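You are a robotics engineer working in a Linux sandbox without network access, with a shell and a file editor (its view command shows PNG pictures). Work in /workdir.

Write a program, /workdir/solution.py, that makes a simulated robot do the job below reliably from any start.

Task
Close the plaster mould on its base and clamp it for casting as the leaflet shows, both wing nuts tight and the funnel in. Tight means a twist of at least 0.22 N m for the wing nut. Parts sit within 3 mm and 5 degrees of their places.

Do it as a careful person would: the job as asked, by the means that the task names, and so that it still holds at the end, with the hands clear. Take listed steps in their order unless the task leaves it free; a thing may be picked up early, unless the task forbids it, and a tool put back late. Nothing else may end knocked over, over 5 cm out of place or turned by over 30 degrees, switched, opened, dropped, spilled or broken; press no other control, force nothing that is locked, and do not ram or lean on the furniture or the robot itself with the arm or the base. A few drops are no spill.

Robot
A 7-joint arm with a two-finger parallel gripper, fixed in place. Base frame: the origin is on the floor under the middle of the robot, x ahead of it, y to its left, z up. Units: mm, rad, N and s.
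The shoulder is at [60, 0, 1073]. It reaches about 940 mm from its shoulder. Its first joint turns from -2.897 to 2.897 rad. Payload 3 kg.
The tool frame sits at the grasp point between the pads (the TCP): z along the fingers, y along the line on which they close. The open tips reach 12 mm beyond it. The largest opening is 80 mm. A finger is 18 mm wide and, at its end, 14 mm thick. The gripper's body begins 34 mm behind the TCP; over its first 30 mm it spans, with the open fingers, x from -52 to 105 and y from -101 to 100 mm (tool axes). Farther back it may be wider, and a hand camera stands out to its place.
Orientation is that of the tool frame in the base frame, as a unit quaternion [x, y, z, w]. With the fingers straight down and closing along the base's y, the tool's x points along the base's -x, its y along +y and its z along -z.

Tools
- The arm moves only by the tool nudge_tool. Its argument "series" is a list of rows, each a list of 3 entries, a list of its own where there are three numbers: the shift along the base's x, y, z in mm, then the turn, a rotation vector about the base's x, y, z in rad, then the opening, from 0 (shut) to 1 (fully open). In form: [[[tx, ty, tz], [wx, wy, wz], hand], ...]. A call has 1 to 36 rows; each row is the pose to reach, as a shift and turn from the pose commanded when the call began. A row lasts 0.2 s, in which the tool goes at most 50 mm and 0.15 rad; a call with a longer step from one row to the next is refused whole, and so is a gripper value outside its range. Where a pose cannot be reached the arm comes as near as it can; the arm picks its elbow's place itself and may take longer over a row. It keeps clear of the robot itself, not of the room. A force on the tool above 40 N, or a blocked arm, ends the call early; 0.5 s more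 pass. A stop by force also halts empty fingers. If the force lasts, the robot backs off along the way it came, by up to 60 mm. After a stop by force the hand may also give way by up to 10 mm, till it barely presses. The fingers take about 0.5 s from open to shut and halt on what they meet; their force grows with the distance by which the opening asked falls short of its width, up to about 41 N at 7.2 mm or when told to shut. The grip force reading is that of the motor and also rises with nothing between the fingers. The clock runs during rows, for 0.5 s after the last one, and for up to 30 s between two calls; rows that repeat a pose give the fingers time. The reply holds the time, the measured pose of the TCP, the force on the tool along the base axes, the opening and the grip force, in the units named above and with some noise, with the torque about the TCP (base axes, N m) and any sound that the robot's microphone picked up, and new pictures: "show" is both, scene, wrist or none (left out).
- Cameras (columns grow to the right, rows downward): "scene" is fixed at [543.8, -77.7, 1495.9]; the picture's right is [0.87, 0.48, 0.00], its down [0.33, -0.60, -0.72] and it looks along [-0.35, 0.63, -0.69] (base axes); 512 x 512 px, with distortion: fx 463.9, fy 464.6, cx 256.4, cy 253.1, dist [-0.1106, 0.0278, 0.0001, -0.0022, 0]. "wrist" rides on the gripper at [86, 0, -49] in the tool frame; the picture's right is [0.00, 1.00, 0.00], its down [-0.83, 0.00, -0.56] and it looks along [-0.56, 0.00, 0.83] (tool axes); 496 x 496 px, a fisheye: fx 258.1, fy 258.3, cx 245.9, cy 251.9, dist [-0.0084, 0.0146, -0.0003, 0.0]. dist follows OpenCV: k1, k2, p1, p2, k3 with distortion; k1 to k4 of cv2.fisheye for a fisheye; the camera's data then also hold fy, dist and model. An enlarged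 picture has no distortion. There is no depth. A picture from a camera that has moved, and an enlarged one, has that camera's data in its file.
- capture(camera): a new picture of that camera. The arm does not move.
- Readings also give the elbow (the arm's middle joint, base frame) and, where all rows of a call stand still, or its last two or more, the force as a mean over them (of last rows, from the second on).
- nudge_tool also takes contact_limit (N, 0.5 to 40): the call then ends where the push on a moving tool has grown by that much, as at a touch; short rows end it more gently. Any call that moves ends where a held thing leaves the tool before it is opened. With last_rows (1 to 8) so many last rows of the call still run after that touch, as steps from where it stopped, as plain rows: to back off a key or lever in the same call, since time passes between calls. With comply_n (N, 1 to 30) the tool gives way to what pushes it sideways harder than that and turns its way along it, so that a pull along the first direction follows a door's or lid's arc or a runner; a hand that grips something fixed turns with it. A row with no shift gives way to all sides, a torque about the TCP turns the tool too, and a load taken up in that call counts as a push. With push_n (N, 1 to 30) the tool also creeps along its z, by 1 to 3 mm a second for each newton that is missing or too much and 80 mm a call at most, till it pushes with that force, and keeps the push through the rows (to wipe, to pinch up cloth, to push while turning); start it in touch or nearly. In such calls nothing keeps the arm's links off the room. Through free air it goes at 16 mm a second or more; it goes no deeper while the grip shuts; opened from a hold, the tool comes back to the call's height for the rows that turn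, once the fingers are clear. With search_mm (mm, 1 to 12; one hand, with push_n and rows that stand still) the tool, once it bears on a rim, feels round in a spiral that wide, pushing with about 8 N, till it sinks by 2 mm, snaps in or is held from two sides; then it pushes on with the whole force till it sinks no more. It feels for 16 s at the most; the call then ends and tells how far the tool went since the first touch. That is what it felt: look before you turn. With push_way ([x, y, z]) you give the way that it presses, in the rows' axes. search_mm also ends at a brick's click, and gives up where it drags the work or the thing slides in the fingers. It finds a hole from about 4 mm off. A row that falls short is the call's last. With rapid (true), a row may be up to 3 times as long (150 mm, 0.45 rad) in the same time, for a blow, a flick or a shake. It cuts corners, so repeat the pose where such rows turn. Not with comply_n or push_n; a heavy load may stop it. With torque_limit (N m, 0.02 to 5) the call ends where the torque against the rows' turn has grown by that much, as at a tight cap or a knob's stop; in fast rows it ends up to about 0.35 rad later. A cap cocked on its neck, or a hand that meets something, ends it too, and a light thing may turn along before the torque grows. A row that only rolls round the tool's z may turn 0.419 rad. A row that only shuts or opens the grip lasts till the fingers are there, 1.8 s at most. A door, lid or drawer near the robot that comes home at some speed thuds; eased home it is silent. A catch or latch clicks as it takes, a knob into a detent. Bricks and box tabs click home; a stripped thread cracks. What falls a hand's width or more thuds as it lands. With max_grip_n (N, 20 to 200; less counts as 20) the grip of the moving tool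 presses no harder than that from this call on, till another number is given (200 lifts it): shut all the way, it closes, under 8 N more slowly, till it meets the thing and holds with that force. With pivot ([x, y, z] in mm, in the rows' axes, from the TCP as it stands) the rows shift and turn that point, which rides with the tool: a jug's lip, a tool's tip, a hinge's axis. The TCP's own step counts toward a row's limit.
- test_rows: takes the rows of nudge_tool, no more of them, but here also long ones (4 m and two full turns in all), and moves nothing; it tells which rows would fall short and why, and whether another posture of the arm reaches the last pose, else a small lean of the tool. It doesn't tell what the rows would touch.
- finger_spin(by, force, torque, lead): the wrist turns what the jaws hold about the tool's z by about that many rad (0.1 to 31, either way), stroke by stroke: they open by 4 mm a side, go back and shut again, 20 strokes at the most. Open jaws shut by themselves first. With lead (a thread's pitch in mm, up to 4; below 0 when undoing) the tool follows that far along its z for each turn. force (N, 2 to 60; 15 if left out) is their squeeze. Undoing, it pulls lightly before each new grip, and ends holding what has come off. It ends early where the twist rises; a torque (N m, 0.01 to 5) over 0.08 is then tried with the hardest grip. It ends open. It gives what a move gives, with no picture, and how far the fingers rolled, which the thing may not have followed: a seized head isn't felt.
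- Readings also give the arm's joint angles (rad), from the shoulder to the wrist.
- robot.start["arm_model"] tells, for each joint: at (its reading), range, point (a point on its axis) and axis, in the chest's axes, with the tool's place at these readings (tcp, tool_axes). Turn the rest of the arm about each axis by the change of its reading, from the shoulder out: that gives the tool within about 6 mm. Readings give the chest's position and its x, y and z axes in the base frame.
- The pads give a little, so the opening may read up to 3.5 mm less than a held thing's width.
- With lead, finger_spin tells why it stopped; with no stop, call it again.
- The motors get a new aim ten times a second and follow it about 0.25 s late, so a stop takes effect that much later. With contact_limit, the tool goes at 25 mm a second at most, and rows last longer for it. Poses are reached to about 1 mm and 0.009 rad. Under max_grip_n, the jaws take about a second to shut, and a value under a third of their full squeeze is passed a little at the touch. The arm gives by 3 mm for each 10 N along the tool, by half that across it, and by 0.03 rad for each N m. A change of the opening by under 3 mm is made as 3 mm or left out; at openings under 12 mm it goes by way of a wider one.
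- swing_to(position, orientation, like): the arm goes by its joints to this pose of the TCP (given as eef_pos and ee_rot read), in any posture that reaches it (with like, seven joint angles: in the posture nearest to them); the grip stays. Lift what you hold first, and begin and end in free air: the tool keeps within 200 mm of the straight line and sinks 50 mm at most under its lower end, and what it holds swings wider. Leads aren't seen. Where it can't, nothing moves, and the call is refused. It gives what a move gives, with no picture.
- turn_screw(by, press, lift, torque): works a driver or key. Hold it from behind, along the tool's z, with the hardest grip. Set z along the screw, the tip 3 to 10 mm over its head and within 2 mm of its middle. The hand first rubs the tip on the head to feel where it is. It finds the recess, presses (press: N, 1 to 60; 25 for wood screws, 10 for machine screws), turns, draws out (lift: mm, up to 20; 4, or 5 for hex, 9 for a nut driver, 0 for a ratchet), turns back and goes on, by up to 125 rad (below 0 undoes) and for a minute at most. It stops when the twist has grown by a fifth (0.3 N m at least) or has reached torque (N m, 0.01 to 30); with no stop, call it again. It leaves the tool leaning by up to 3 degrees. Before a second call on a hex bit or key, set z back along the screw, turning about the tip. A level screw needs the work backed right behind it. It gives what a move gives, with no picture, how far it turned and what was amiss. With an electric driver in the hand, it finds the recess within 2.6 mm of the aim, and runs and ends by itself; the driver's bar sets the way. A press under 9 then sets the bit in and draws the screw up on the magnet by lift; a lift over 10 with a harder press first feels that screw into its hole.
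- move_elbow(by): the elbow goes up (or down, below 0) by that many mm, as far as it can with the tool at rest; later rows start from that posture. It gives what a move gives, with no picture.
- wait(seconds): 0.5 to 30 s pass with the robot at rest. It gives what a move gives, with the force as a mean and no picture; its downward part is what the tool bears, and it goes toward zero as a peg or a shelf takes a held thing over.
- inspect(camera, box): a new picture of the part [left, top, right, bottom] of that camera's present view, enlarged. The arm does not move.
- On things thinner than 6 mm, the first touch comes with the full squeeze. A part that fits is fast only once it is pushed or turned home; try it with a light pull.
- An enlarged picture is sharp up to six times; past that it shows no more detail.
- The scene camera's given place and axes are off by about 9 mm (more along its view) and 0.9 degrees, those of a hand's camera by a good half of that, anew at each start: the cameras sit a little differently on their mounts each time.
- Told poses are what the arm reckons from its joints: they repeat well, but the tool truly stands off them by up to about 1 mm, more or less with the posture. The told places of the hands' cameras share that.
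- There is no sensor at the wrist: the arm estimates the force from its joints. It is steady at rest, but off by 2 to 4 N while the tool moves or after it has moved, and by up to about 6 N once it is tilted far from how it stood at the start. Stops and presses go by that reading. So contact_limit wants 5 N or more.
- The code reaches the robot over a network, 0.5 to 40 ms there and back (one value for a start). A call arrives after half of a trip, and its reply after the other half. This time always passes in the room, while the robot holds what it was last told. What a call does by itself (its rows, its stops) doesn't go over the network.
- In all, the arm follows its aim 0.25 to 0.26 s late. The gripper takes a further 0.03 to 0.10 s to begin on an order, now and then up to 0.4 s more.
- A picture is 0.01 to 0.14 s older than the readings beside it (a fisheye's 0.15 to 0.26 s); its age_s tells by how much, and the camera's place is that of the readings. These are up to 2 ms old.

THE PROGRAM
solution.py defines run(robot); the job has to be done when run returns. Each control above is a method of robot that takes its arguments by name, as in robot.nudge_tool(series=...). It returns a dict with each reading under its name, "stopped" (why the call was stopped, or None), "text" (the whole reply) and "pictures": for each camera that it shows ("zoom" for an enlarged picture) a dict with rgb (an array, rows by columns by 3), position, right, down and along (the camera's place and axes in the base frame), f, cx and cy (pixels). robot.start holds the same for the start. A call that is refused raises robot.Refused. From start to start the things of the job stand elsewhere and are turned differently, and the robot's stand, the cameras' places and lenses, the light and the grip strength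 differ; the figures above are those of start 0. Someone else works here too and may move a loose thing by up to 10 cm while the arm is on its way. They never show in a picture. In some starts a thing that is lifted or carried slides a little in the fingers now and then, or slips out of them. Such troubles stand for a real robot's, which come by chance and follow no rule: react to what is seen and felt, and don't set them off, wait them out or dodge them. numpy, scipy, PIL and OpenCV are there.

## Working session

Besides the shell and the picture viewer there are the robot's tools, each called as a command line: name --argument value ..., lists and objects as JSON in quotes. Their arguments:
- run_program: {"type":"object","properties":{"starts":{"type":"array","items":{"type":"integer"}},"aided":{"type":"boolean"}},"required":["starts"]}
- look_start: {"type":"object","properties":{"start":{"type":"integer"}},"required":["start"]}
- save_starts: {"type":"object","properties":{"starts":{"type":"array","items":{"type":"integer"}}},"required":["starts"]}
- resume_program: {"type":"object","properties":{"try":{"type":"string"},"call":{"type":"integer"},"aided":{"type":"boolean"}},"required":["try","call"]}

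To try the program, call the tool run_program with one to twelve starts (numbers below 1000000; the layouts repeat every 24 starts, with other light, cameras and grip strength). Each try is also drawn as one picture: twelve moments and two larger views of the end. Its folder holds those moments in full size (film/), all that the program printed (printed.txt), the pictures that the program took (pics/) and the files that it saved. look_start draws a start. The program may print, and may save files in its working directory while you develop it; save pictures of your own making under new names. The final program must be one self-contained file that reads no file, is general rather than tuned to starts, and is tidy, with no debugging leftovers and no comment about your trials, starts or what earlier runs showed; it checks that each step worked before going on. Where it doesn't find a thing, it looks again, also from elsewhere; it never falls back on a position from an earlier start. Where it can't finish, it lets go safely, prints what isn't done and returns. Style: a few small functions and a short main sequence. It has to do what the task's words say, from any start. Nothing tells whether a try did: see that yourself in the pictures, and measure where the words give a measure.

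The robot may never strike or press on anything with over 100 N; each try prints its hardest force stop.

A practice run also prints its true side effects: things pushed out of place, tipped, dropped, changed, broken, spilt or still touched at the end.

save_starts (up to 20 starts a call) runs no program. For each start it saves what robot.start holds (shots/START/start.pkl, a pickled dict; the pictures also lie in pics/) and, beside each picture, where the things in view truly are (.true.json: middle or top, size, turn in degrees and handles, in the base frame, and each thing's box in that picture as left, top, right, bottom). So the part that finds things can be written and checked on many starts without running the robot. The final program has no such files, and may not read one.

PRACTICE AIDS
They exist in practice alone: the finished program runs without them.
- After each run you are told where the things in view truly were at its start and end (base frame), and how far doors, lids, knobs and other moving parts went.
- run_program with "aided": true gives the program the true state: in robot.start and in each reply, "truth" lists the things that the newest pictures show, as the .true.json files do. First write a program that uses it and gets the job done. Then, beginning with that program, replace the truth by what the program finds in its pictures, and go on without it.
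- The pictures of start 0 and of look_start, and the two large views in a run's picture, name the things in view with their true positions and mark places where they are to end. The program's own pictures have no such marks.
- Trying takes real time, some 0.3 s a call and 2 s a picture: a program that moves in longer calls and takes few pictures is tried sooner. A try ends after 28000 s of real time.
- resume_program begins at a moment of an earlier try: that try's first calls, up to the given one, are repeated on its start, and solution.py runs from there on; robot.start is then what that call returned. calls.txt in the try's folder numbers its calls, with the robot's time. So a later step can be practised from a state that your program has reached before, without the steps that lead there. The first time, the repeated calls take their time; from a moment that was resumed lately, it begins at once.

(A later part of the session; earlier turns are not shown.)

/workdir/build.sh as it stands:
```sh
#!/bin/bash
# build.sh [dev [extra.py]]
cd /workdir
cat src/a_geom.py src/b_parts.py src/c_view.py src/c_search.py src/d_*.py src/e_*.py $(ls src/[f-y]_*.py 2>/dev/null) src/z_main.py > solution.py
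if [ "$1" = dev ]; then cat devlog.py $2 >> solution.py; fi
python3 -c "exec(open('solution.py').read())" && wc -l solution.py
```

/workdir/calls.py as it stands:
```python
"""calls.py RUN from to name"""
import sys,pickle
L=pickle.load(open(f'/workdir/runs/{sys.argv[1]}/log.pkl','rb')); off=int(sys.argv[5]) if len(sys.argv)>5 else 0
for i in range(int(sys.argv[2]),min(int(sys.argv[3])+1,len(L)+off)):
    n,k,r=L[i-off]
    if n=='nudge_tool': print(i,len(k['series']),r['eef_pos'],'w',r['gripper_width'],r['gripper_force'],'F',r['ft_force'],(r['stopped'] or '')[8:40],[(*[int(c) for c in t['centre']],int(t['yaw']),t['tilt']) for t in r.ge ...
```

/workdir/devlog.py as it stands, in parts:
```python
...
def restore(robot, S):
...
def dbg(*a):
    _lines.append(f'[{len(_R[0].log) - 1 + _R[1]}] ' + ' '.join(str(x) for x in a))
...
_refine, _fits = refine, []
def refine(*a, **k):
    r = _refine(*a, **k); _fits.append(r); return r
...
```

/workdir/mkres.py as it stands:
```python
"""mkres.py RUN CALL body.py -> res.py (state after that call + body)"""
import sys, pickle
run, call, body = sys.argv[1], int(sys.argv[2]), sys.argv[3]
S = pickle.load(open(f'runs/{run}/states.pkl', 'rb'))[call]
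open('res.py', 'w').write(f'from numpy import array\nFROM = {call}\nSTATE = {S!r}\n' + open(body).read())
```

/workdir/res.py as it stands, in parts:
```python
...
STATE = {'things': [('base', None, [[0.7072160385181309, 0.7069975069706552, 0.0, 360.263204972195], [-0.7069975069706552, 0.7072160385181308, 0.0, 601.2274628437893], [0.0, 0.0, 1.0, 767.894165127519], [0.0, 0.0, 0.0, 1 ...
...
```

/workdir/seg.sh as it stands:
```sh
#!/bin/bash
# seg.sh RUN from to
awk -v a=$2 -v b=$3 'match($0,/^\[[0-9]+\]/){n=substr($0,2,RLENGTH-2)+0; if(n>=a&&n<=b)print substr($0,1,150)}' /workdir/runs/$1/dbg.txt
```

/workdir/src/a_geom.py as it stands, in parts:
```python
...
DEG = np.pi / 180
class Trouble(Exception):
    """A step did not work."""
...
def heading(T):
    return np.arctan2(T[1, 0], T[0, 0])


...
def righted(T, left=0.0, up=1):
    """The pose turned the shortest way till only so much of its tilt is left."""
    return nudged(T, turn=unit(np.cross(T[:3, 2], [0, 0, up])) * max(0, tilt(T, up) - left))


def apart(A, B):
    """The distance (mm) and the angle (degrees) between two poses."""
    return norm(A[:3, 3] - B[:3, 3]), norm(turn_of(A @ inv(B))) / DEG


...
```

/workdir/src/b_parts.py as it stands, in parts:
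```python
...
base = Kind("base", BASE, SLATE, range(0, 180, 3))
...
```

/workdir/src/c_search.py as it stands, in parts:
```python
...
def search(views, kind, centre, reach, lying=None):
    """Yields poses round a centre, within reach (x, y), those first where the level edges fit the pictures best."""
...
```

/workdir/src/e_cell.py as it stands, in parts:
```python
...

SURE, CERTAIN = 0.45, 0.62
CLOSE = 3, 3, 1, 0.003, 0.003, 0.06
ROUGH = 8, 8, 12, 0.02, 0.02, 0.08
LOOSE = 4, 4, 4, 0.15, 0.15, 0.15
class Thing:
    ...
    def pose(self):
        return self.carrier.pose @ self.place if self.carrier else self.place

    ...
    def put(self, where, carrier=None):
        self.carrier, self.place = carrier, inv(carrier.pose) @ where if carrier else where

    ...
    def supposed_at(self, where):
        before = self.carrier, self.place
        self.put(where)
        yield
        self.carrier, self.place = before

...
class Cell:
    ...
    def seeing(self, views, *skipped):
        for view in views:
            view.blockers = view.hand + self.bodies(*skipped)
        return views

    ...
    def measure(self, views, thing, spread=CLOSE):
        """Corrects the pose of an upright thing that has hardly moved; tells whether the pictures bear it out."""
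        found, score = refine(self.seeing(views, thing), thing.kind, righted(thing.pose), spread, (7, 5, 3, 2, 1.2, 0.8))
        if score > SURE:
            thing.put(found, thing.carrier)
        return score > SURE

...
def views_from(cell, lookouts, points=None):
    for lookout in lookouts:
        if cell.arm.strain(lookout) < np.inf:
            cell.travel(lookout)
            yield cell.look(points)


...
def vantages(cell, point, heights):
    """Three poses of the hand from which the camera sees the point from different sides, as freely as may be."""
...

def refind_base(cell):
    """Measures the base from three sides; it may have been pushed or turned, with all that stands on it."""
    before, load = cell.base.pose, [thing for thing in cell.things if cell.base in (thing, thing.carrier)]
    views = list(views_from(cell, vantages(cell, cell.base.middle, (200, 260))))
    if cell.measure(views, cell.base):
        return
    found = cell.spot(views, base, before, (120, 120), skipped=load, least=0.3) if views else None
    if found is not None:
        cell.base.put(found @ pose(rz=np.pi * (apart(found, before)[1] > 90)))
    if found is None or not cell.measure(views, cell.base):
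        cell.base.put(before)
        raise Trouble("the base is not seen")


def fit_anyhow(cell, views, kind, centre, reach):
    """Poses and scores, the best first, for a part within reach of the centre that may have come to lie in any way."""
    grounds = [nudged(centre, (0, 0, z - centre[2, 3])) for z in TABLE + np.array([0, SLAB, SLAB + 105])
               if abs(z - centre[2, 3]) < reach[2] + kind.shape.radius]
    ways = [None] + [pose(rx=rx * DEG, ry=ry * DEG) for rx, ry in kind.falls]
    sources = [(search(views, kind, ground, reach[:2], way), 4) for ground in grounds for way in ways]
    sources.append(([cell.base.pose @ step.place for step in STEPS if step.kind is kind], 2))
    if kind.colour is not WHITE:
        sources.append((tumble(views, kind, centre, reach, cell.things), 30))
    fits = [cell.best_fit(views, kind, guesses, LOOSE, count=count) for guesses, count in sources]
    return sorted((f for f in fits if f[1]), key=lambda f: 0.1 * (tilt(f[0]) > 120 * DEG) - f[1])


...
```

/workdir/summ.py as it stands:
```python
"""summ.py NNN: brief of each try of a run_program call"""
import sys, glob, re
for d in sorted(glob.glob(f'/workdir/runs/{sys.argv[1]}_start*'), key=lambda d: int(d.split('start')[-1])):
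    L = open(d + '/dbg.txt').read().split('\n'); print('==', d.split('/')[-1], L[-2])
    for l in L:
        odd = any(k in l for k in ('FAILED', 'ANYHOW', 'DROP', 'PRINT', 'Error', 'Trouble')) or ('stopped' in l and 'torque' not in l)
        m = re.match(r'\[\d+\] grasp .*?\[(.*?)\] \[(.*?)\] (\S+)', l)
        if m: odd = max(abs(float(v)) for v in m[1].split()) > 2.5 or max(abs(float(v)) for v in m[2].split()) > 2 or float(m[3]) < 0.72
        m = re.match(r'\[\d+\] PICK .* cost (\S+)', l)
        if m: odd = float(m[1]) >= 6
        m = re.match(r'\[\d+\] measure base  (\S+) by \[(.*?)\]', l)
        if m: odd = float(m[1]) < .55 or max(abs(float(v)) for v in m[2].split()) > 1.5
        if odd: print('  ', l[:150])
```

```bash
cd /workdir && ./seg.sh 032_start16 0 200 | cut -c1-135 | head -40; python3 calls.py 032_start16 21 34 plug 19
```

```text
[20] PICK plug cost 6.8 lean 14 w 48 [-98.9 150.5   6.3] yaw 0.8 tilt 33.7 room 8 spare 3 twist 66
[22] fit plug 1 0.87 [-104.3  155.7  -18.8] yaw -0.0 tilt 0.0 
[23] fit plug 1 0.90 [-104.6  156.2  -17.8] yaw -0.0 tilt 0.0 
[29] PUT plug [-160.  -80.  -18.] yaw -80.0 tilt 0.0 tool [-160.5  -85.7    6.3] yaw -95.0 tilt 32.0 room 10
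[32] grasp plug [ 0.8 -1.9  0. ] [-7.2  0.4  5.4] 0.80 w 46.9 
[37] PICK plug cost 0.0 lean 0 w 48 [-160.8  -80.2   -3.5] yaw -80.0 tilt 0.0 room 6 spare 120 twist -24
[39] fit plug 1 0.90 [-160.6  -80.1  -18.2] yaw -80.0 tilt 0.0 
[40] fit plug 1 0.88 [-160.6  -80.1  -18.2] yaw -80.0 tilt 0.0 
[47] grasp plug [ 0.5 -0.1 -0.4] [-0.3 -0.3  0. ] 0.85 w 46.9 
[47] measure base  0.91 by [-0.3  0.3  1.1] [-0.   0.1  0.5]  
[49] lower True [-0.4  0.3 -0.9] [-1.4, -0.5, 7.6]
[50] grasp plug [-0.1  0.   0. ] [-0.1  0.1  0. ] 0.89 w 46.9 
[56] measure base  0.91 by [ 0.3  0.  -0.7] [ 0.  -0.1 -0.5]  
[56] measure plug  0.87 by [-0.1  0.   0.6] [ 0.2  0.  -0. ] [-0.6 -0.1 -0.3] yaw 30.2 tilt 0.2 
[56] PRINT 9 left
[56] cpu 44
21 25 [400.9, 768.0, 817.6] w 76.2 0.0 F [-0.2, -0.4, 0.0]  [(397, 785, 761, -106, 0)]
24 4 [400.9, 769.8, 789.8] w 76.2 0.1 F [-1.5, 0.4, -2.0]  [(397, 785, 761, -106, 0)]
25 6 [397.4, 779.4, 774.6] w 76.2 0.1 F [-1.8, 0.7, -0.4]  [(397, 785, 761, -106, 0)]
26 3 [397.5, 779.4, 774.5] w 46.9 39.7 F [-1.8, 0.7, -0.4]  [(396, 784, 761, -106, 0)]
27 6 [397.6, 779.0, 795.5] w 46.9 40.3 F [-1.6, 2.5, -2.2]  [(396, 784, 782, -106, 0)]
28 3 [397.4, 779.0, 795.3] w 46.9 40.4 F [-1.6, 2.5, -2.2]  [(396, 784, 781, -106, 0)]
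29 10 [397.3, 779.2, 835.1] w 46.9 40.4 F [-2.4, -0.8, -3.4]  [(396, 784, 821, -106, 0)]
30 28 [186.3, 653.7, 792.3] w 46.9 39.8 F [0.0, -0.8, 0.9]  [(190, 657, 778, 164, 9)]
33 12 [184.8, 656.0, 774.8] w 46.9 39.7 F [-0.7, 0.2, 3.2] in row 11: the force on the tool [(190, 658, 761, 164, 1)]
34 2 [184.9, 656.0, 774.8] w 46.9 39.3 F [-0.5, 0.6, 2.6]  [(190, 658, 761, 164, 1)]
```

```bash
cd /workdir && cat > x3.py <<'X'
CAP = 30
def trial(robot):
    cell = restore(robot, STATE)
    B = cell.base.pose; cell.arm.opening = 70
    refind_base(cell); dbg('PRINT base', (inv(B) @ cell.base.pose)[:3, 3], heading(cell.base.pose) / DEG, cell.base.pose[:3, 3])
_print = lambda *a: None
X
python3 mkres.py 031_start12 283 x3.py && ./build.sh dev res.py
```

```text
1622 solution.py
```

resume_program --try "031_start12" --call 283 --aided true

```text
start 12: the program ran to its end; ended at 621 s after 7 calls; force stops 0; side effects: none; picture: runs/033_start12/film.png
truly, at the start (base frame, mm): plaster foot plug middle [456.0, 412.0, 761.0], turned -40.0 degrees; plaster mould half middle [314.0, 833.0, 802.0], turned -75.0 degrees; plaster mould half middle [694.0, 499.0, 802.0], turned -9.0 degrees; mould yoke middle [580.0, 545.0, 773.0], turned 117.0 degrees; mould yoke middle [541.0, 299.0, 773.0], turned 11.0 degrees; plaster collar middle [191.0, 712.0, 763.0], turned 139.0 degrees; clamp bar middle [336.0, 495.0, 758.0], turned -33.0 degrees; slip funnel middle [227.0, 789.0, 788.0], turned 138.0 degrees; wing nut middle [273.0, 748.0, 791.0], turned 48.0 degrees; wing nut middle [309.0, 715.0, 791.0], turned 48.0 degrees; red picture tile middle [693.0, 177.0, 757.0], turned 140.0 degrees; orange picture tile middle [764.0, 113.0, 757.0], turned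 55.0 degrees
truly, at the end (base frame, mm): plaster mould half middle [423.0, 606.0, 820.0], turned -28.0 degrees; plaster mould half middle [406.0, 573.0, 820.0], turned 152.0 degrees; mould yoke middle [380.0, 609.0, 864.0], turned 153.0 degrees; mould yoke middle [449.0, 572.0, 864.0], turned -28.0 degrees; plaster collar middle [415.0, 590.0, 881.0], turned 82.0 degrees; clamp bar middle [409.0, 582.0, 916.0], turned -34.0 degrees; slip funnel middle [227.0, 789.0, 788.0], turned 138.0 degrees; wing nut middle [273.0, 748.0, 791.0], turned 48.0 degrees; wing nut middle [345.0, 625.0, 924.0], turned -152.0 degrees; casting base middle [415.0, 589.0, 835.0], turned -28.0 degrees; leaflet middle [653.0, 811.0, 883.0], turned -52.0 degrees; funnel rest middle [264.0, 756.0, 768.0], turned -42.0 degrees
truly, parts that move: spares box back clip turns from 0 (shut) to 120 (open) degrees: 0 at the start, 0 to 0 on the way, 0 at the end
```

```bash
cd /workdir && cat runs/033_start12/dbg.txt | cut -c1-150
```

```text
[290] measure base  0.20 by [-2.3  1.8 -0.3] [-0.   0.   0.5]  FAILED
[290] fit base 3 0.25 [ -7.  -20.9   0. ] yaw 17.2 tilt 0.0 LOW
[290] Traceback (most recent call last):
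  File "solution.py", line 1610, in run
    try: globals().get('trial', _run)(robot)
         ~~~~~~~~~~~~~~~~~~~~~~~~~~~~^^^^^^^
  File "solution.py", line 1621, in trial
    refind_base(cell); dbg('PRINT base', (inv(B) @ cell.base.pose)[:3, 3], heading(cell.base.pose) / DEG, cell.base.pose[:3, 3])
    ~~~~~~~~~~~^^^^^^
  File "solution.py", line 979, in refind_base
    raise Trouble("the base is not seen")
<run_path>.Trouble: the base is not seen

[290] cpu 2
```

```bash
cd /workdir && python3 - <<'E'
s=open('src/e_cell.py').read()
a=s.index('def refind_base'); b=s.index('def fit_anyhow')
s=s[:a]+'''def refind_base(cell):
    """Measures the base from three sides; it may have been pushed or turned, with all that stands on it."""
    before, fits = cell.base.pose, []
    views = list(views_from(cell, vantages(cell, cell.base.middle, (200, 260))))
    for guess in [before, *islice(search(views, base, before, (120, 120)), 12)] if views else []:
        with cell.base.supposed_at(guess @ pose(rz=np.pi * (apart(guess, before)[1] > 90))):
            fits.append(refine(cell.seeing(views, cell.base), base, cell.base.pose, CLOSE, FINE))
    found, score = max(fits, key=lambda fitted: fitted[1], default=(None, 0))
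    if score < SURE:
        raise Trouble("the base is not seen")
    cell.base.put(found)


'''+s[b:]
s=s.replace("righted(thing.pose), spread, (7, 5, 3, 2, 1.2, 0.8))","righted(thing.pose), spread, FINE)")
s=s.replace("SURE, CERTAIN = 0.45, 0.62\n","SURE, CERTAIN = 0.45, 0.62\nFINE = 7, 5, 3, 2, 1.2, 0.8\n")
open('src/e_cell.py','w').write(s)
E
cat > x3.py <<'X'
CAP = 30
def trial(robot):
    cell = restore(robot, STATE)
    B = cell.base.pose; cell.arm.opening = 70; _fits.clear()
    refind_base(cell); dbg('PRINT base', (inv(B) @ cell.base.pose)[:3, 3], heading(cell.base.pose) / DEG, cell.base.pose[:3, 3], [round(float(f[1]), 2) for f in _fits])
_print = lambda *a: None
X
python3 mkres.py 031_start12 283 x3.py && ./build.sh dev res.py
```

```text
1622 solution.py
```

resume_program --try "031_start12" --call 283 --aided true

```text
start 12: the program ran to its end; ended at 621 s after 7 calls; force stops 0; side effects: none; picture: runs/034_start12/film.png
truly, at the start (base frame, mm): plaster foot plug middle [456.0, 412.0, 761.0], turned -40.0 degrees; plaster mould half middle [314.0, 833.0, 802.0], turned -75.0 degrees; plaster mould half middle [694.0, 499.0, 802.0], turned -9.0 degrees; mould yoke middle [580.0, 545.0, 773.0], turned 117.0 degrees; mould yoke middle [541.0, 299.0, 773.0], turned 11.0 degrees; plaster collar middle [191.0, 712.0, 763.0], turned 139.0 degrees; clamp bar middle [336.0, 495.0, 758.0], turned -33.0 degrees; slip funnel middle [227.0, 789.0, 788.0], turned 138.0 degrees; wing nut middle [273.0, 748.0, 791.0], turned 48.0 degrees; wing nut middle [309.0, 715.0, 791.0], turned 48.0 degrees; red picture tile middle [693.0, 177.0, 757.0], turned 140.0 degrees; orange picture tile middle [764.0, 113.0, 757.0], turned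 55.0 degrees
truly, at the end (base frame, mm): plaster mould half middle [423.0, 606.0, 820.0], turned -28.0 degrees; plaster mould half middle [406.0, 573.0, 820.0], turned 152.0 degrees; mould yoke middle [380.0, 609.0, 864.0], turned 153.0 degrees; mould yoke middle [449.0, 572.0, 864.0], turned -28.0 degrees; plaster collar middle [415.0, 590.0, 881.0], turned 82.0 degrees; clamp bar middle [409.0, 582.0, 916.0], turned -34.0 degrees; slip funnel middle [227.0, 789.0, 788.0], turned 138.0 degrees; wing nut middle [273.0, 748.0, 791.0], turned 48.0 degrees; wing nut middle [345.0, 625.0, 924.0], turned -152.0 degrees; casting base middle [415.0, 589.0, 835.0], turned -28.0 degrees; leaflet middle [653.0, 811.0, 883.0], turned -52.0 degrees; funnel rest middle [264.0, 756.0, 768.0], turned -42.0 degrees
```

```bash
cd /workdir && cat runs/034_start12/dbg.txt | cut -c1-170 | tail -5; ./build.sh dev
```

```text
[290] PRINT base [ -5.9 -20.5   0.6] -27.84820368912287 [416.2 587.9 765.5] [0.18, 0.59, 0.27, 0.25, 0.17, 0.3, 0.14, 0.12, 0.28, 0.3, 0.33, 0.22, 0.14]
[290] cpu 3
1613 solution.py
```

run_program --starts '[18,19,20,21,22,23]'

```text
start 18: the program ran to its end; ended at 1014 s after 456 calls; force stops 0; side effects: none; picture: runs/035_start18/film.png
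truly, at the start (base frame, mm): plaster foot plug middle [216.0, 679.0, 761.0], turned -134.0 degrees; plaster mould half middle [338.0, 849.0, 802.0], turned -168.0 degrees; plaster mould half middle [572.0, 548.0, 802.0], turned -127.0 degrees; mould yoke middle [518.0, 458.0, 773.0], turned 54.0 degrees; mould yoke middle [437.0, 395.0, 773.0], turned -68.0 degrees; plaster collar middle [101.0, 745.0, 763.0], turned -3.0 degrees; clamp bar middle [292.0, 541.0, 758.0], turned 150.0 degrees; slip funnel middle [193.0, 812.0, 788.0], turned 147.0 degrees; wing nut middle [245.0, 778.0, 791.0], turned 57.0 degrees; wing nut middle [285.0, 752.0, 791.0], turned 57.0 degrees
truly, at the end (base frame, mm): plaster mould half middle [382.0, 623.0, 820.0], turned 133.0 degrees; plaster mould half middle [409.0, 649.0, 820.0], turned -47.0 degrees; mould yoke middle [424.0, 606.0, 864.0], turned 134.0 degrees; mould yoke middle [367.0, 666.0, 864.0], turned 134.0 degrees; plaster collar middle [396.0, 636.0, 881.0], turned -35.0 degrees; clamp bar middle [396.0, 636.0, 902.0], turned 134.0 degrees; slip funnel middle [396.0, 635.0, 918.0], turned 135.0 degrees; wing nut middle [342.0, 692.0, 921.0], turned -5.0 degrees; wing nut middle [450.0, 579.0, 921.0], turned 66.0 degrees; casting base middle [396.0, 636.0, 835.0], turned -46.0 degrees; funnel rest middle [236.0, 786.0, 768.0], turned -32.0 degrees; leaflet middle [598.0, 908.0, 883.0], turned -50.0 degrees
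truly, parts that move: spares box back clip turns from 0 (shut) to 120 (open) degrees: 0 at the start, 0 to 0 on the way, 0 at the end
The mould is closed and clamped, and the funnel is in.

start 19: the program ran to its end; ended at 892 s after 406 calls; force stops 0; side effects: none; picture: runs/035_start19/film.png
truly, at the start (base frame, mm): plaster foot plug middle [255.0, 589.0, 761.0], turned 49.0 degrees; plaster mould half middle [387.0, 811.0, 802.0], turned -10.0 degrees; plaster mould half middle [625.0, 557.0, 802.0], turned 18.0 degrees; mould yoke middle [521.0, 387.0, 773.0], turned -68.0 degrees; mould yoke middle [569.0, 480.0, 773.0], turned 53.0 degrees; plaster collar middle [131.0, 681.0, 763.0], turned -131.0 degrees; clamp bar middle [341.0, 480.0, 758.0], turned -52.0 degrees; slip funnel middle [201.0, 787.0, 788.0], turned 115.0 degrees; wing nut middle [227.0, 730.0, 791.0], turned 25.0 degrees; wing nut middle [247.0, 687.0, 791.0], turned 25.0 degrees; funnel rest middle [222.0, 741.0, 768.0], turned -65.0 degrees; casting base middle [431.0, 601.0, 835.0], turned -45.0 degrees
truly, at the end (base frame, mm): plaster mould half middle [418.0, 589.0, 820.0], turned 135.0 degrees; plaster mould half middle [444.0, 615.0, 820.0], turned -45.0 degrees; mould yoke middle [460.0, 572.0, 864.0], turned -45.0 degrees; mould yoke middle [402.0, 631.0, 864.0], turned -46.0 degrees; plaster collar middle [431.0, 602.0, 881.0], turned 169.0 degrees; clamp bar middle [431.0, 601.0, 902.0], turned -45.0 degrees; slip funnel middle [431.0, 602.0, 918.0], turned 60.0 degrees; wing nut middle [486.0, 546.0, 921.0], turned 86.0 degrees; wing nut middle [376.0, 657.0, 921.0], turned 180.0 degrees; casting base middle [431.0, 601.0, 835.0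], turned -45.0 degrees; funnel rest middle [222.0, 741.0, 768.0], turned -65.0 degrees; leaflet middle [654.0, 839.0, 883.0], turned -32.0 degrees
truly, parts that move: spares box back clip turns from 0 (shut) to 120 (open) degrees: 0 at the start, 0 to 0 on the way, 0 at the end
The mould is closed and clamped, and the funnel is in.

start 20: the program ran to its end; ended at 917 s after 419 calls; force stops 0; side effects: none; picture: runs/035_start20/film.png
truly, at the start (base frame, mm): plaster foot plug middle [134.0, 559.0, 761.0], turned 58.0 degrees; plaster mould half middle [237.0, 762.0, 802.0], turned -43.0 degrees; plaster mould half middle [464.0, 476.0, 802.0], turned -152.0 degrees; mould yoke middle [494.0, 293.0, 773.0], turned 64.0 degrees; mould yoke middle [369.0, 327.0, 773.0], turned 48.0 degrees; plaster collar middle [24.0, 683.0, 763.0], turned 152.0 degrees; clamp bar middle [249.0, 458.0, 758.0], turned -46.0 degrees; slip funnel middle [112.0, 772.0, 788.0], turned 120.0 degrees; wing nut middle [142.0, 718.0, 791.0], turned 30.0 degrees; wing nut middle [166.0, 676.0, 791.0], turned 30.0 degrees; casting base middle [325.0, 566.0, 835.0], turned -45.0 degrees; funnel rest middle [136.0, 728.0, 768.0], turned -60.0 degrees
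truly, at the end (base frame, mm): plaster mould half middle [312.0, 553.0, 820.0], turned 135.0 degrees; plaster mould half middle [338.0, 579.0, 820.0], turned -45.0 degrees; mould yoke middle [297.0, 594.0, 864.0], turned 135.0 degrees; mould yoke middle [354.0, 537.0, 864.0], turned 135.0 degrees; plaster collar middle [326.0, 565.0, 881.0], turned 91.0 degrees; clamp bar middle [325.0, 566.0, 902.0], turned -45.0 degrees; slip funnel middle [325.0, 567.0, 918.0], turned -45.0 degrees; wing nut middle [380.0, 511.0, 921.0], turned 174.0 degrees; wing nut middle [270.0, 621.0, 921.0], turned -171.0 degrees; casting base middle [325.0, 566.0, 835.0], turned -45.0 degrees; leaflet middle [466.0, 770.0, 883.0], turned -48.0 degrees; funnel rest middle [136.0, 728.0, 768.0], turned -60.0 degrees
truly, parts that move: spares box back clip turns from 0 (shut) to 120 (open) degrees: 0 at the start, 0 to 0 on the way, 0 at the end
The mould is closed and clamped, and the funnel is in.

start 21: the program ran to its end; ended at 1038 s after 195 calls; force stops 0; side effects: none; picture: runs/035_start21/film.png
truly, at the start (base frame, mm): plaster foot plug middle [474.0, 748.0, 761.0], turned -156.0 degrees; plaster mould half middle [314.0, 835.0, 802.0], turned -41.0 degrees; plaster mould half middle [599.0, 554.0, 802.0], turned -125.0 degrees; mould yoke middle [536.0, 399.0, 773.0], turned -161.0 degrees; mould yoke middle [634.0, 423.0, 773.0], turned 48.0 degrees; plaster collar middle [169.0, 707.0, 763.0], turned 161.0 degrees; clamp bar middle [275.0, 566.0, 758.0], turned 136.0 degrees; slip funnel middle [244.0, 764.0, 788.0], turned 131.0 degrees; wing nut middle [285.0, 717.0, 791.0], turned 41.0 degrees; wing nut middle [317.0, 681.0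, 791.0], turned 41.0 degrees
truly, at the end (base frame, mm): plaster foot plug middle [485.0, 778.0, 761.0], turned -115.0 degrees; plaster mould half middle [458.0, 400.0, 802.0], turned -41.0 degrees; plaster mould half middle [599.0, 554.0, 802.0], turned -125.0 degrees; mould yoke middle [536.0, 399.0, 773.0], turned -161.0 degrees; mould yoke middle [634.0, 423.0, 773.0], turned 48.0 degrees; plaster collar middle [169.0, 707.0, 763.0], turned 161.0 degrees; clamp bar middle [275.0, 566.0, 758.0], turned 136.0 degrees; slip funnel middle [244.0, 763.0, 788.0], turned 131.0 degrees; wing nut middle [572.0, 290.0, 761.0], turned -138.0 degrees; wing nut middle [134.0, 755.0, 761.0], turned 41.0 degrees; casting base middle [437.0, 594.0, 835.0], turned -45.0 degrees; funnel rest middle [277.0, 726.0, 768.0], turned -49.0 degrees; leaflet middle [651.0, 844.0, 883.0], turned -55.0 degrees
truly, parts that move: spares box back clip turns from 0 (shut) to 120 (open) degrees: 0 at the start, 0 to 0 on the way, 0 at the end; tool box back clip turns from 0 (shut) to 120 (open) degrees: 0 at the start, 0 to 0 on the way, 0 at the end
Trouble: the plug was not taken up.
Trouble: there is no way to take the plug.
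Trouble: the arm did not get through (stopped in row 19: the arm was blocked; the commanded pose is now the measured one).
Trouble: the arm did not get through (stopped in row 3: the arm was blocked (hand on something outside); the commanded pose is now the measured one).
Trouble: there is no way to take the plug.
Trouble: there is no way to take the plug.
Trouble: the plug was not taken up.
Trouble: there is no way to take the plug.
Trouble: there is no way to take the plug.
Trouble: there is no way to take the plug.
Trouble: there is no way to take the plug.
Trouble: there is no way to take the plug.
Not done: foot plug, rear half, front half, first yoke, second yoke, collar, clamp bar, first wing nut, second wing nut, funnel

start 22: the program ran to its end; ended at 920 s after 432 calls; force stops 0; side effects: none; picture: runs/035_start22/film.png
truly, at the start (base frame, mm): plaster foot plug middle [880.0, 341.0, 761.0], turned -175.0 degrees; plaster mould half middle [873.0, 134.0, 802.0], turned 100.0 degrees; plaster mould half middle [844.0, -70.0, 802.0], turned -109.0 degrees; mould yoke middle [755.0, -181.0, 773.0], turned -92.0 degrees; mould yoke middle [652.0, -50.0, 773.0], turned -5.0 degrees; plaster collar middle [621.0, 314.0, 763.0], turned 23.0 degrees; clamp bar middle [592.0, 156.0, 758.0], turned -86.0 degrees; slip funnel middle [739.0, 420.0, 788.0], turned 90.0 degrees; wing nut middle [739.0, 358.0, 791.0], turned 0.0 degrees; wing nut middle [739.0, 310.0, 791.0], turned 0.0 degrees
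truly, at the end (base frame, mm): plaster mould half middle [749.0, 119.0, 820.0], turned -91.0 degrees; plaster mould half middle [712.0, 119.0, 820.0], turned 89.0 degrees; mould yoke middle [731.0, 161.0, 864.0], turned -90.0 degrees; mould yoke middle [729.0, 79.0, 864.0], turned -90.0 degrees; plaster collar middle [730.0, 120.0, 881.0], turned -53.0 degrees; clamp bar middle [729.0, 119.0, 902.0], turned -90.0 degrees; slip funnel middle [730.0, 120.0, 918.0], turned 89.0 degrees; wing nut middle [730.0, 198.0, 921.0], turned 37.0 degrees; wing nut middle [729.0, 42.0, 921.0], turned 24.0 degrees; casting base middle [730.0, 120.0, 835.0], turned -90.0 degrees; leaflet middle [1024.0, 126.0, 883.0], turned -90.0 degrees; funnel rest middle [739.0, 369.0, 768.0], turned -90.0 degrees
truly, parts that move: spares box back clip turns from 0 (shut) to 120 (open) degrees: 0 at the start, 0 to 0 on the way, 0 at the end; roller box back clip turns from 0 (shut) to 120 (open) degrees: 0 at the start, 0 to 0 on the way, 0 at the end; rib box back clip turns from 0 (shut) to 120 (open) degrees: 0 at the start, 0 to 0 on the way, 0 at the end
The mould is closed and clamped, and the funnel is in.

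start 23: the program ran to its end; ended at 15 s after 7 calls; force stops 0; side effects: none; picture: runs/035_start23/film.png
truly, at the start (base frame, mm): plaster foot plug middle [275.0, 759.0, 761.0], turned -24.0 degrees; plaster mould half middle [83.0, 856.0, 802.0], turned -37.0 degrees; plaster mould half middle [480.0, 384.0, 802.0], turned 37.0 degrees; mould yoke middle [349.0, 398.0, 773.0], turned 168.0 degrees; mould yoke middle [414.0, 506.0, 773.0], turned 56.0 degrees; plaster collar middle [-26.0, 639.0, 763.0], turned 22.0 degrees; clamp bar middle [130.0, 492.0, 758.0], turned -49.0 degrees; slip funnel middle [11.0, 784.0, 788.0], turned 132.0 degrees; wing nut middle [52.0, 738.0, 791.0], turned 42.0 degrees; wing nut middle [85.0, 702.0, 791.0], turned 42.0 degrees
truly, at the end (base frame, mm): plaster foot plug middle [275.0, 759.0, 761.0], turned -24.0 degrees; plaster mould half middle [83.0, 856.0, 802.0], turned -37.0 degrees; plaster mould half middle [480.0, 384.0, 802.0], turned 37.0 degrees; mould yoke middle [349.0, 398.0, 773.0], turned 168.0 degrees; mould yoke middle [414.0, 506.0, 773.0], turned 56.0 degrees; plaster collar middle [-26.0, 639.0, 763.0], turned 22.0 degrees; clamp bar middle [130.0, 492.0, 758.0], turned -49.0 degrees; slip funnel middle [11.0, 784.0, 788.0], turned 132.0 degrees; wing nut middle [52.0, 738.0, 791.0], turned 42.0 degrees; wing nut middle [85.0, 702.0, 791.0], turned 42.0 degrees
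Trouble: the arm did not get through (stopped in row 1: the arm was blocked (arm near the robot's body); the commanded pose is now the measured one).
Trouble: the arm did not get through (stopped in row 1: the arm was blocked (arm near the robot's body); the commanded pose is now the measured one).
Trouble: the arm did not get through (stopped in row 1: the arm was blocked (arm near the robot's body); the commanded pose is now the measured one).
Not done: foot plug, rear half, front half, first yoke, second yoke, collar, clamp bar, first wing nut, second wing nut, funnel
```

```bash
cd /workdir; python3 summ.py 035 | cut -c1-140 | awk '/^==/{n=0} n++<14'
```

```text
== 035_start18 [456] cpu 125
   [29] grasp plug [ 0.8 -0.1 -0.3] [0.1 0.9 0. ] 0.70 w 47.4 
   [58] PICK mould half cost 16.5 lean 18 w 42 [-201.2   87.2   72. ] yaw 56.9 tilt 39.7 room 15 spare 8 twist 125
   [69] grasp mould half [ 0.4 -0.3  1.3] [-0.6 -3.4 -0. ] 0.89 w 42.2 
   [198] grasp wing nut [ 0.3  0.  -0.1] [-0.2 -3.3 -0. ] 0.82 w 39.2 
   [205] measure base  0.75 by [ 1.2 -1.8 -0.3] [-0.1 -0.2 -0.5]  
   [304] grasp wing nut [-0.8 -0.1 -0.2] [0.1 0.8 0. ] 0.71 w 15.9 
   [446] grasp funnel [ 0.6 -0.1 -1.2] [-0.   0.3  0. ] 0.70 w 55.1 
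   [456] PRINT The mould is closed and clamped, and the funnel is in.
== 035_start19 [406] cpu 79
   [58] PICK mould half cost 16.7 lean 26 w 42 [-199.8  104.3   70.4] yaw 35.0 tilt 28.4 room 14 spare 9 twist 103
   [69] grasp mould half [0.4 0.1 3.5] [-2.1 -3.5 -0. ] 0.90 w 42.6 
   [183] grasp wing nut [ 0.5  0.1 -0.3] [-0.  -3.1 -0. ] 0.86 w 39.0 
   [406] PRINT The mould is closed and clamped, and the funnel is in.
== 035_start20 [419] cpu 61
   [183] grasp wing nut [ 0.4  0.  -0.1] [-0.1 -3.8  0. ] 0.83 w 39.1 
   [290] grasp wing nut [ 0.5  0.  -0.3] [-0.1 -3.5 -0. ] 0.84 w 39.1 
   [419] PRINT The mould is closed and clamped, and the funnel is in.
== 035_start21 [195] cpu 926
   [19] PICK plug cost 8.2 lean 23 w 48 [-57.6 120.8   7. ] yaw 76.0 tilt 26.1 room 8 spare 28 twist 153
   [27] PRINT Trouble: the plug was not taken up.
   [34] ANYHOW plug 3 reach 160 score 0.76 next 0.56 [-78.2 160.1 -20.3] yaw 0.0 tilt 1.1 14s 
   [40] ANYHOW plug 3 reach 33 score 0.82 next 0.66 [-78.2 159.9 -18.2] yaw 44.8 tilt 0.4 8s 
   [40] PICK mould half cost 13.5 lean 18 w 42 [-225.    85.2   70.6] yaw 3.6 tilt 21.5 room 16 spare 1 twist 65
   [51] grasp mould half [1.2 0.1 4.3] [-1.1  1.3  0. ] 0.95 w 42.2 
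   [87] PRINT Trouble: there is no way to take the plug.
   [93] ANYHOW plug 3 reach 160 score 0.79 next 0.65 [-78.5 160.5 -20. ] yaw 0.0 tilt 0.1 25s 
   [99] ANYHOW plug 3 reach 33 score 0.81 next 0.64 [-78.  159.9 -18.8] yaw 44.8 tilt 0.6 11s 
   [99] PICK plug cost 9.9 lean 35 w 48 [-67.6 140.    4.9] yaw -14.3 tilt 32.6 room 3 spare -3 twist 58
   [100]    stopped: stopped in row 19: the arm was blocked; the commanded pose is now the  F [2.4, 0.6, -0.7] Mz 0.09 [483.0, 737.6, 828.7]
   [100] PRINT Trouble: the arm did not get through (stopped in row 19: the arm was blocked; the commanded pose is now the measured one).
   [100] PICK plug cost 10.1 lean 38 w 48 [-68.2 139.9   5.7] yaw -18.9 tilt 30.3 room 1 spare -5 twist 54
== 035_start22 [432] cpu 98
   [32] grasp plug [ 0.3 -0.7  0.7] [-4.3 -0.  -4.1] 0.83 w 47.0 
   [56] PICK mould half cost 9.0 lean 9 w 42 [-35.5 135.9  69.1] yaw 9.9 tilt 9.0 room 20 spare 9 twist 89
   [66] grasp mould half [ 0.3 -0.1  3.1] [-0.  -3.1  0. ] 0.83 w 42.2 
   [388]    stopped: stopped in row 2: the held thing left the tool; the commanded pose is  F [1.1, -0.6, -0.1] Mz -0.06 [729.1, 41.7, 928.9
   [432] PRINT The mould is closed and clamped, and the funnel is in.
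== 035_start23 [7] cpu 10
   [1]    stopped: stopped in row 2: the arm was blocked (arm near the robot's body); the F [1.1, 0.4, -0.4] Mz -0.03 [-128.6, 400.8, 1012.5
   [2]    stopped: stopped in row 1: the arm was blocked (arm near the robot's body); the F [2.7, 2.1, 1.2] Mz -0.01 [-128.5, 400.7, 1012.2]
   [2] PRINT Trouble: the arm did not get through (stopped in row 1: the arm was blocked (arm near the robot's body); the commanded pose is 
   [3]    stopped: stopped in row 1: the arm was blocked (arm near the robot's body); the F [2.1, 0.2, -0.1] Mz 0.01 [-128.5, 400.5, 1012.0]
   [4]    stopped: stopped in row 1: the arm was blocked (arm near the robot's body); the F [2.5, -0.1, -0.1] Mz 0.07 [-128.6, 400.7, 1012.2
   [4] PRINT Trouble: the arm did not get through (stopped in row 1: the arm was blocked (arm near the robot's body); the commanded pose is 
   [5]    stopped: stopped in row 1: the arm was blocked (arm near the robot's body); the F [0.1, 0.5, 1.7] Mz -0.07 [-128.5, 400.4, 1011.8]
   [6]    stopped: stopped in row 1: the arm was blocked (arm near the robot's body); the F [0.1, 0.5, 1.5] Mz -0.07 [-128.5, 400.3, 1011.9]
   [6] PRINT Trouble: the arm did not get through (stopped in row 1: the arm was blocked (arm near the robot's body); the commanded pose is 
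   [7]    stopped: stopped in row 1: the arm was blocked (arm near the robot's body); the F [0.2, 0.4, 1.6] Mz -0.07 [-128.5, 400.3, 1011.9]
   [7] PRINT Not done: foot plug, rear half, front half, first yoke, second yoke, collar, clamp bar, first wing nut, second wing nut, funnel
```

```bash
cd /workdir && ls && wc -l src/*.py && cat build.sh && ls runs 2>/dev/null | tail -20
```

```text
C1.npy
a.txt
b.txt
base_dev.py
build.sh
calls.py
devlog.py
dims.py
dv.py
e1.py
ed.py
ev.sh
mc.py
mc3.txt
mc7.txt
mc9.txt
mkres.py
mont.py
off.py
pics
replay.py
res.py
rp.py
rs.sh
runs
seg.sh
shots
shots.sh
solution.py
src
src_v1
start0
summ.py
t1.py
t10.py
t11.py
t12.py
t13.py
t14.py
t15.py
t16.py
t2.py
t3.py
t4.py
t5.py
t6.py
t7.py
t8.py
t9.py
v
x1.py
x2.py
x3.py
  198 src/a_geom.py
  178 src/b_parts.py
  103 src/c_search.py
  134 src/c_view.py
   91 src/d_arm.py
  317 src/e_cell.py
  425 src/f_steps.py
   36 src/z_main.py
 1482 total
#!/bin/bash
# build.sh [dev [extra.py]]
cd /workdir
cat src/a_geom.py src/b_parts.py src/c_view.py src/c_search.py src/d_*.py src/e_*.py $(ls src/[f-y]_*.py 2>/dev/null) src/z_main.py > solution.py
if [ "$1" = dev ]; then cat devlog.py $2 >> solution.py; fi
python3 -c "exec(open('solution.py').read())" && wc -l solution.py
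026_start51
027_start32
028_start32
029_start49
030_start49
031_start12
031_start13
031_start14
031_start15
031_start16
031_start17
032_start16
033_start12
034_start12
035_start18
035_start19
035_start20
035_start21
035_start22
035_start23
```

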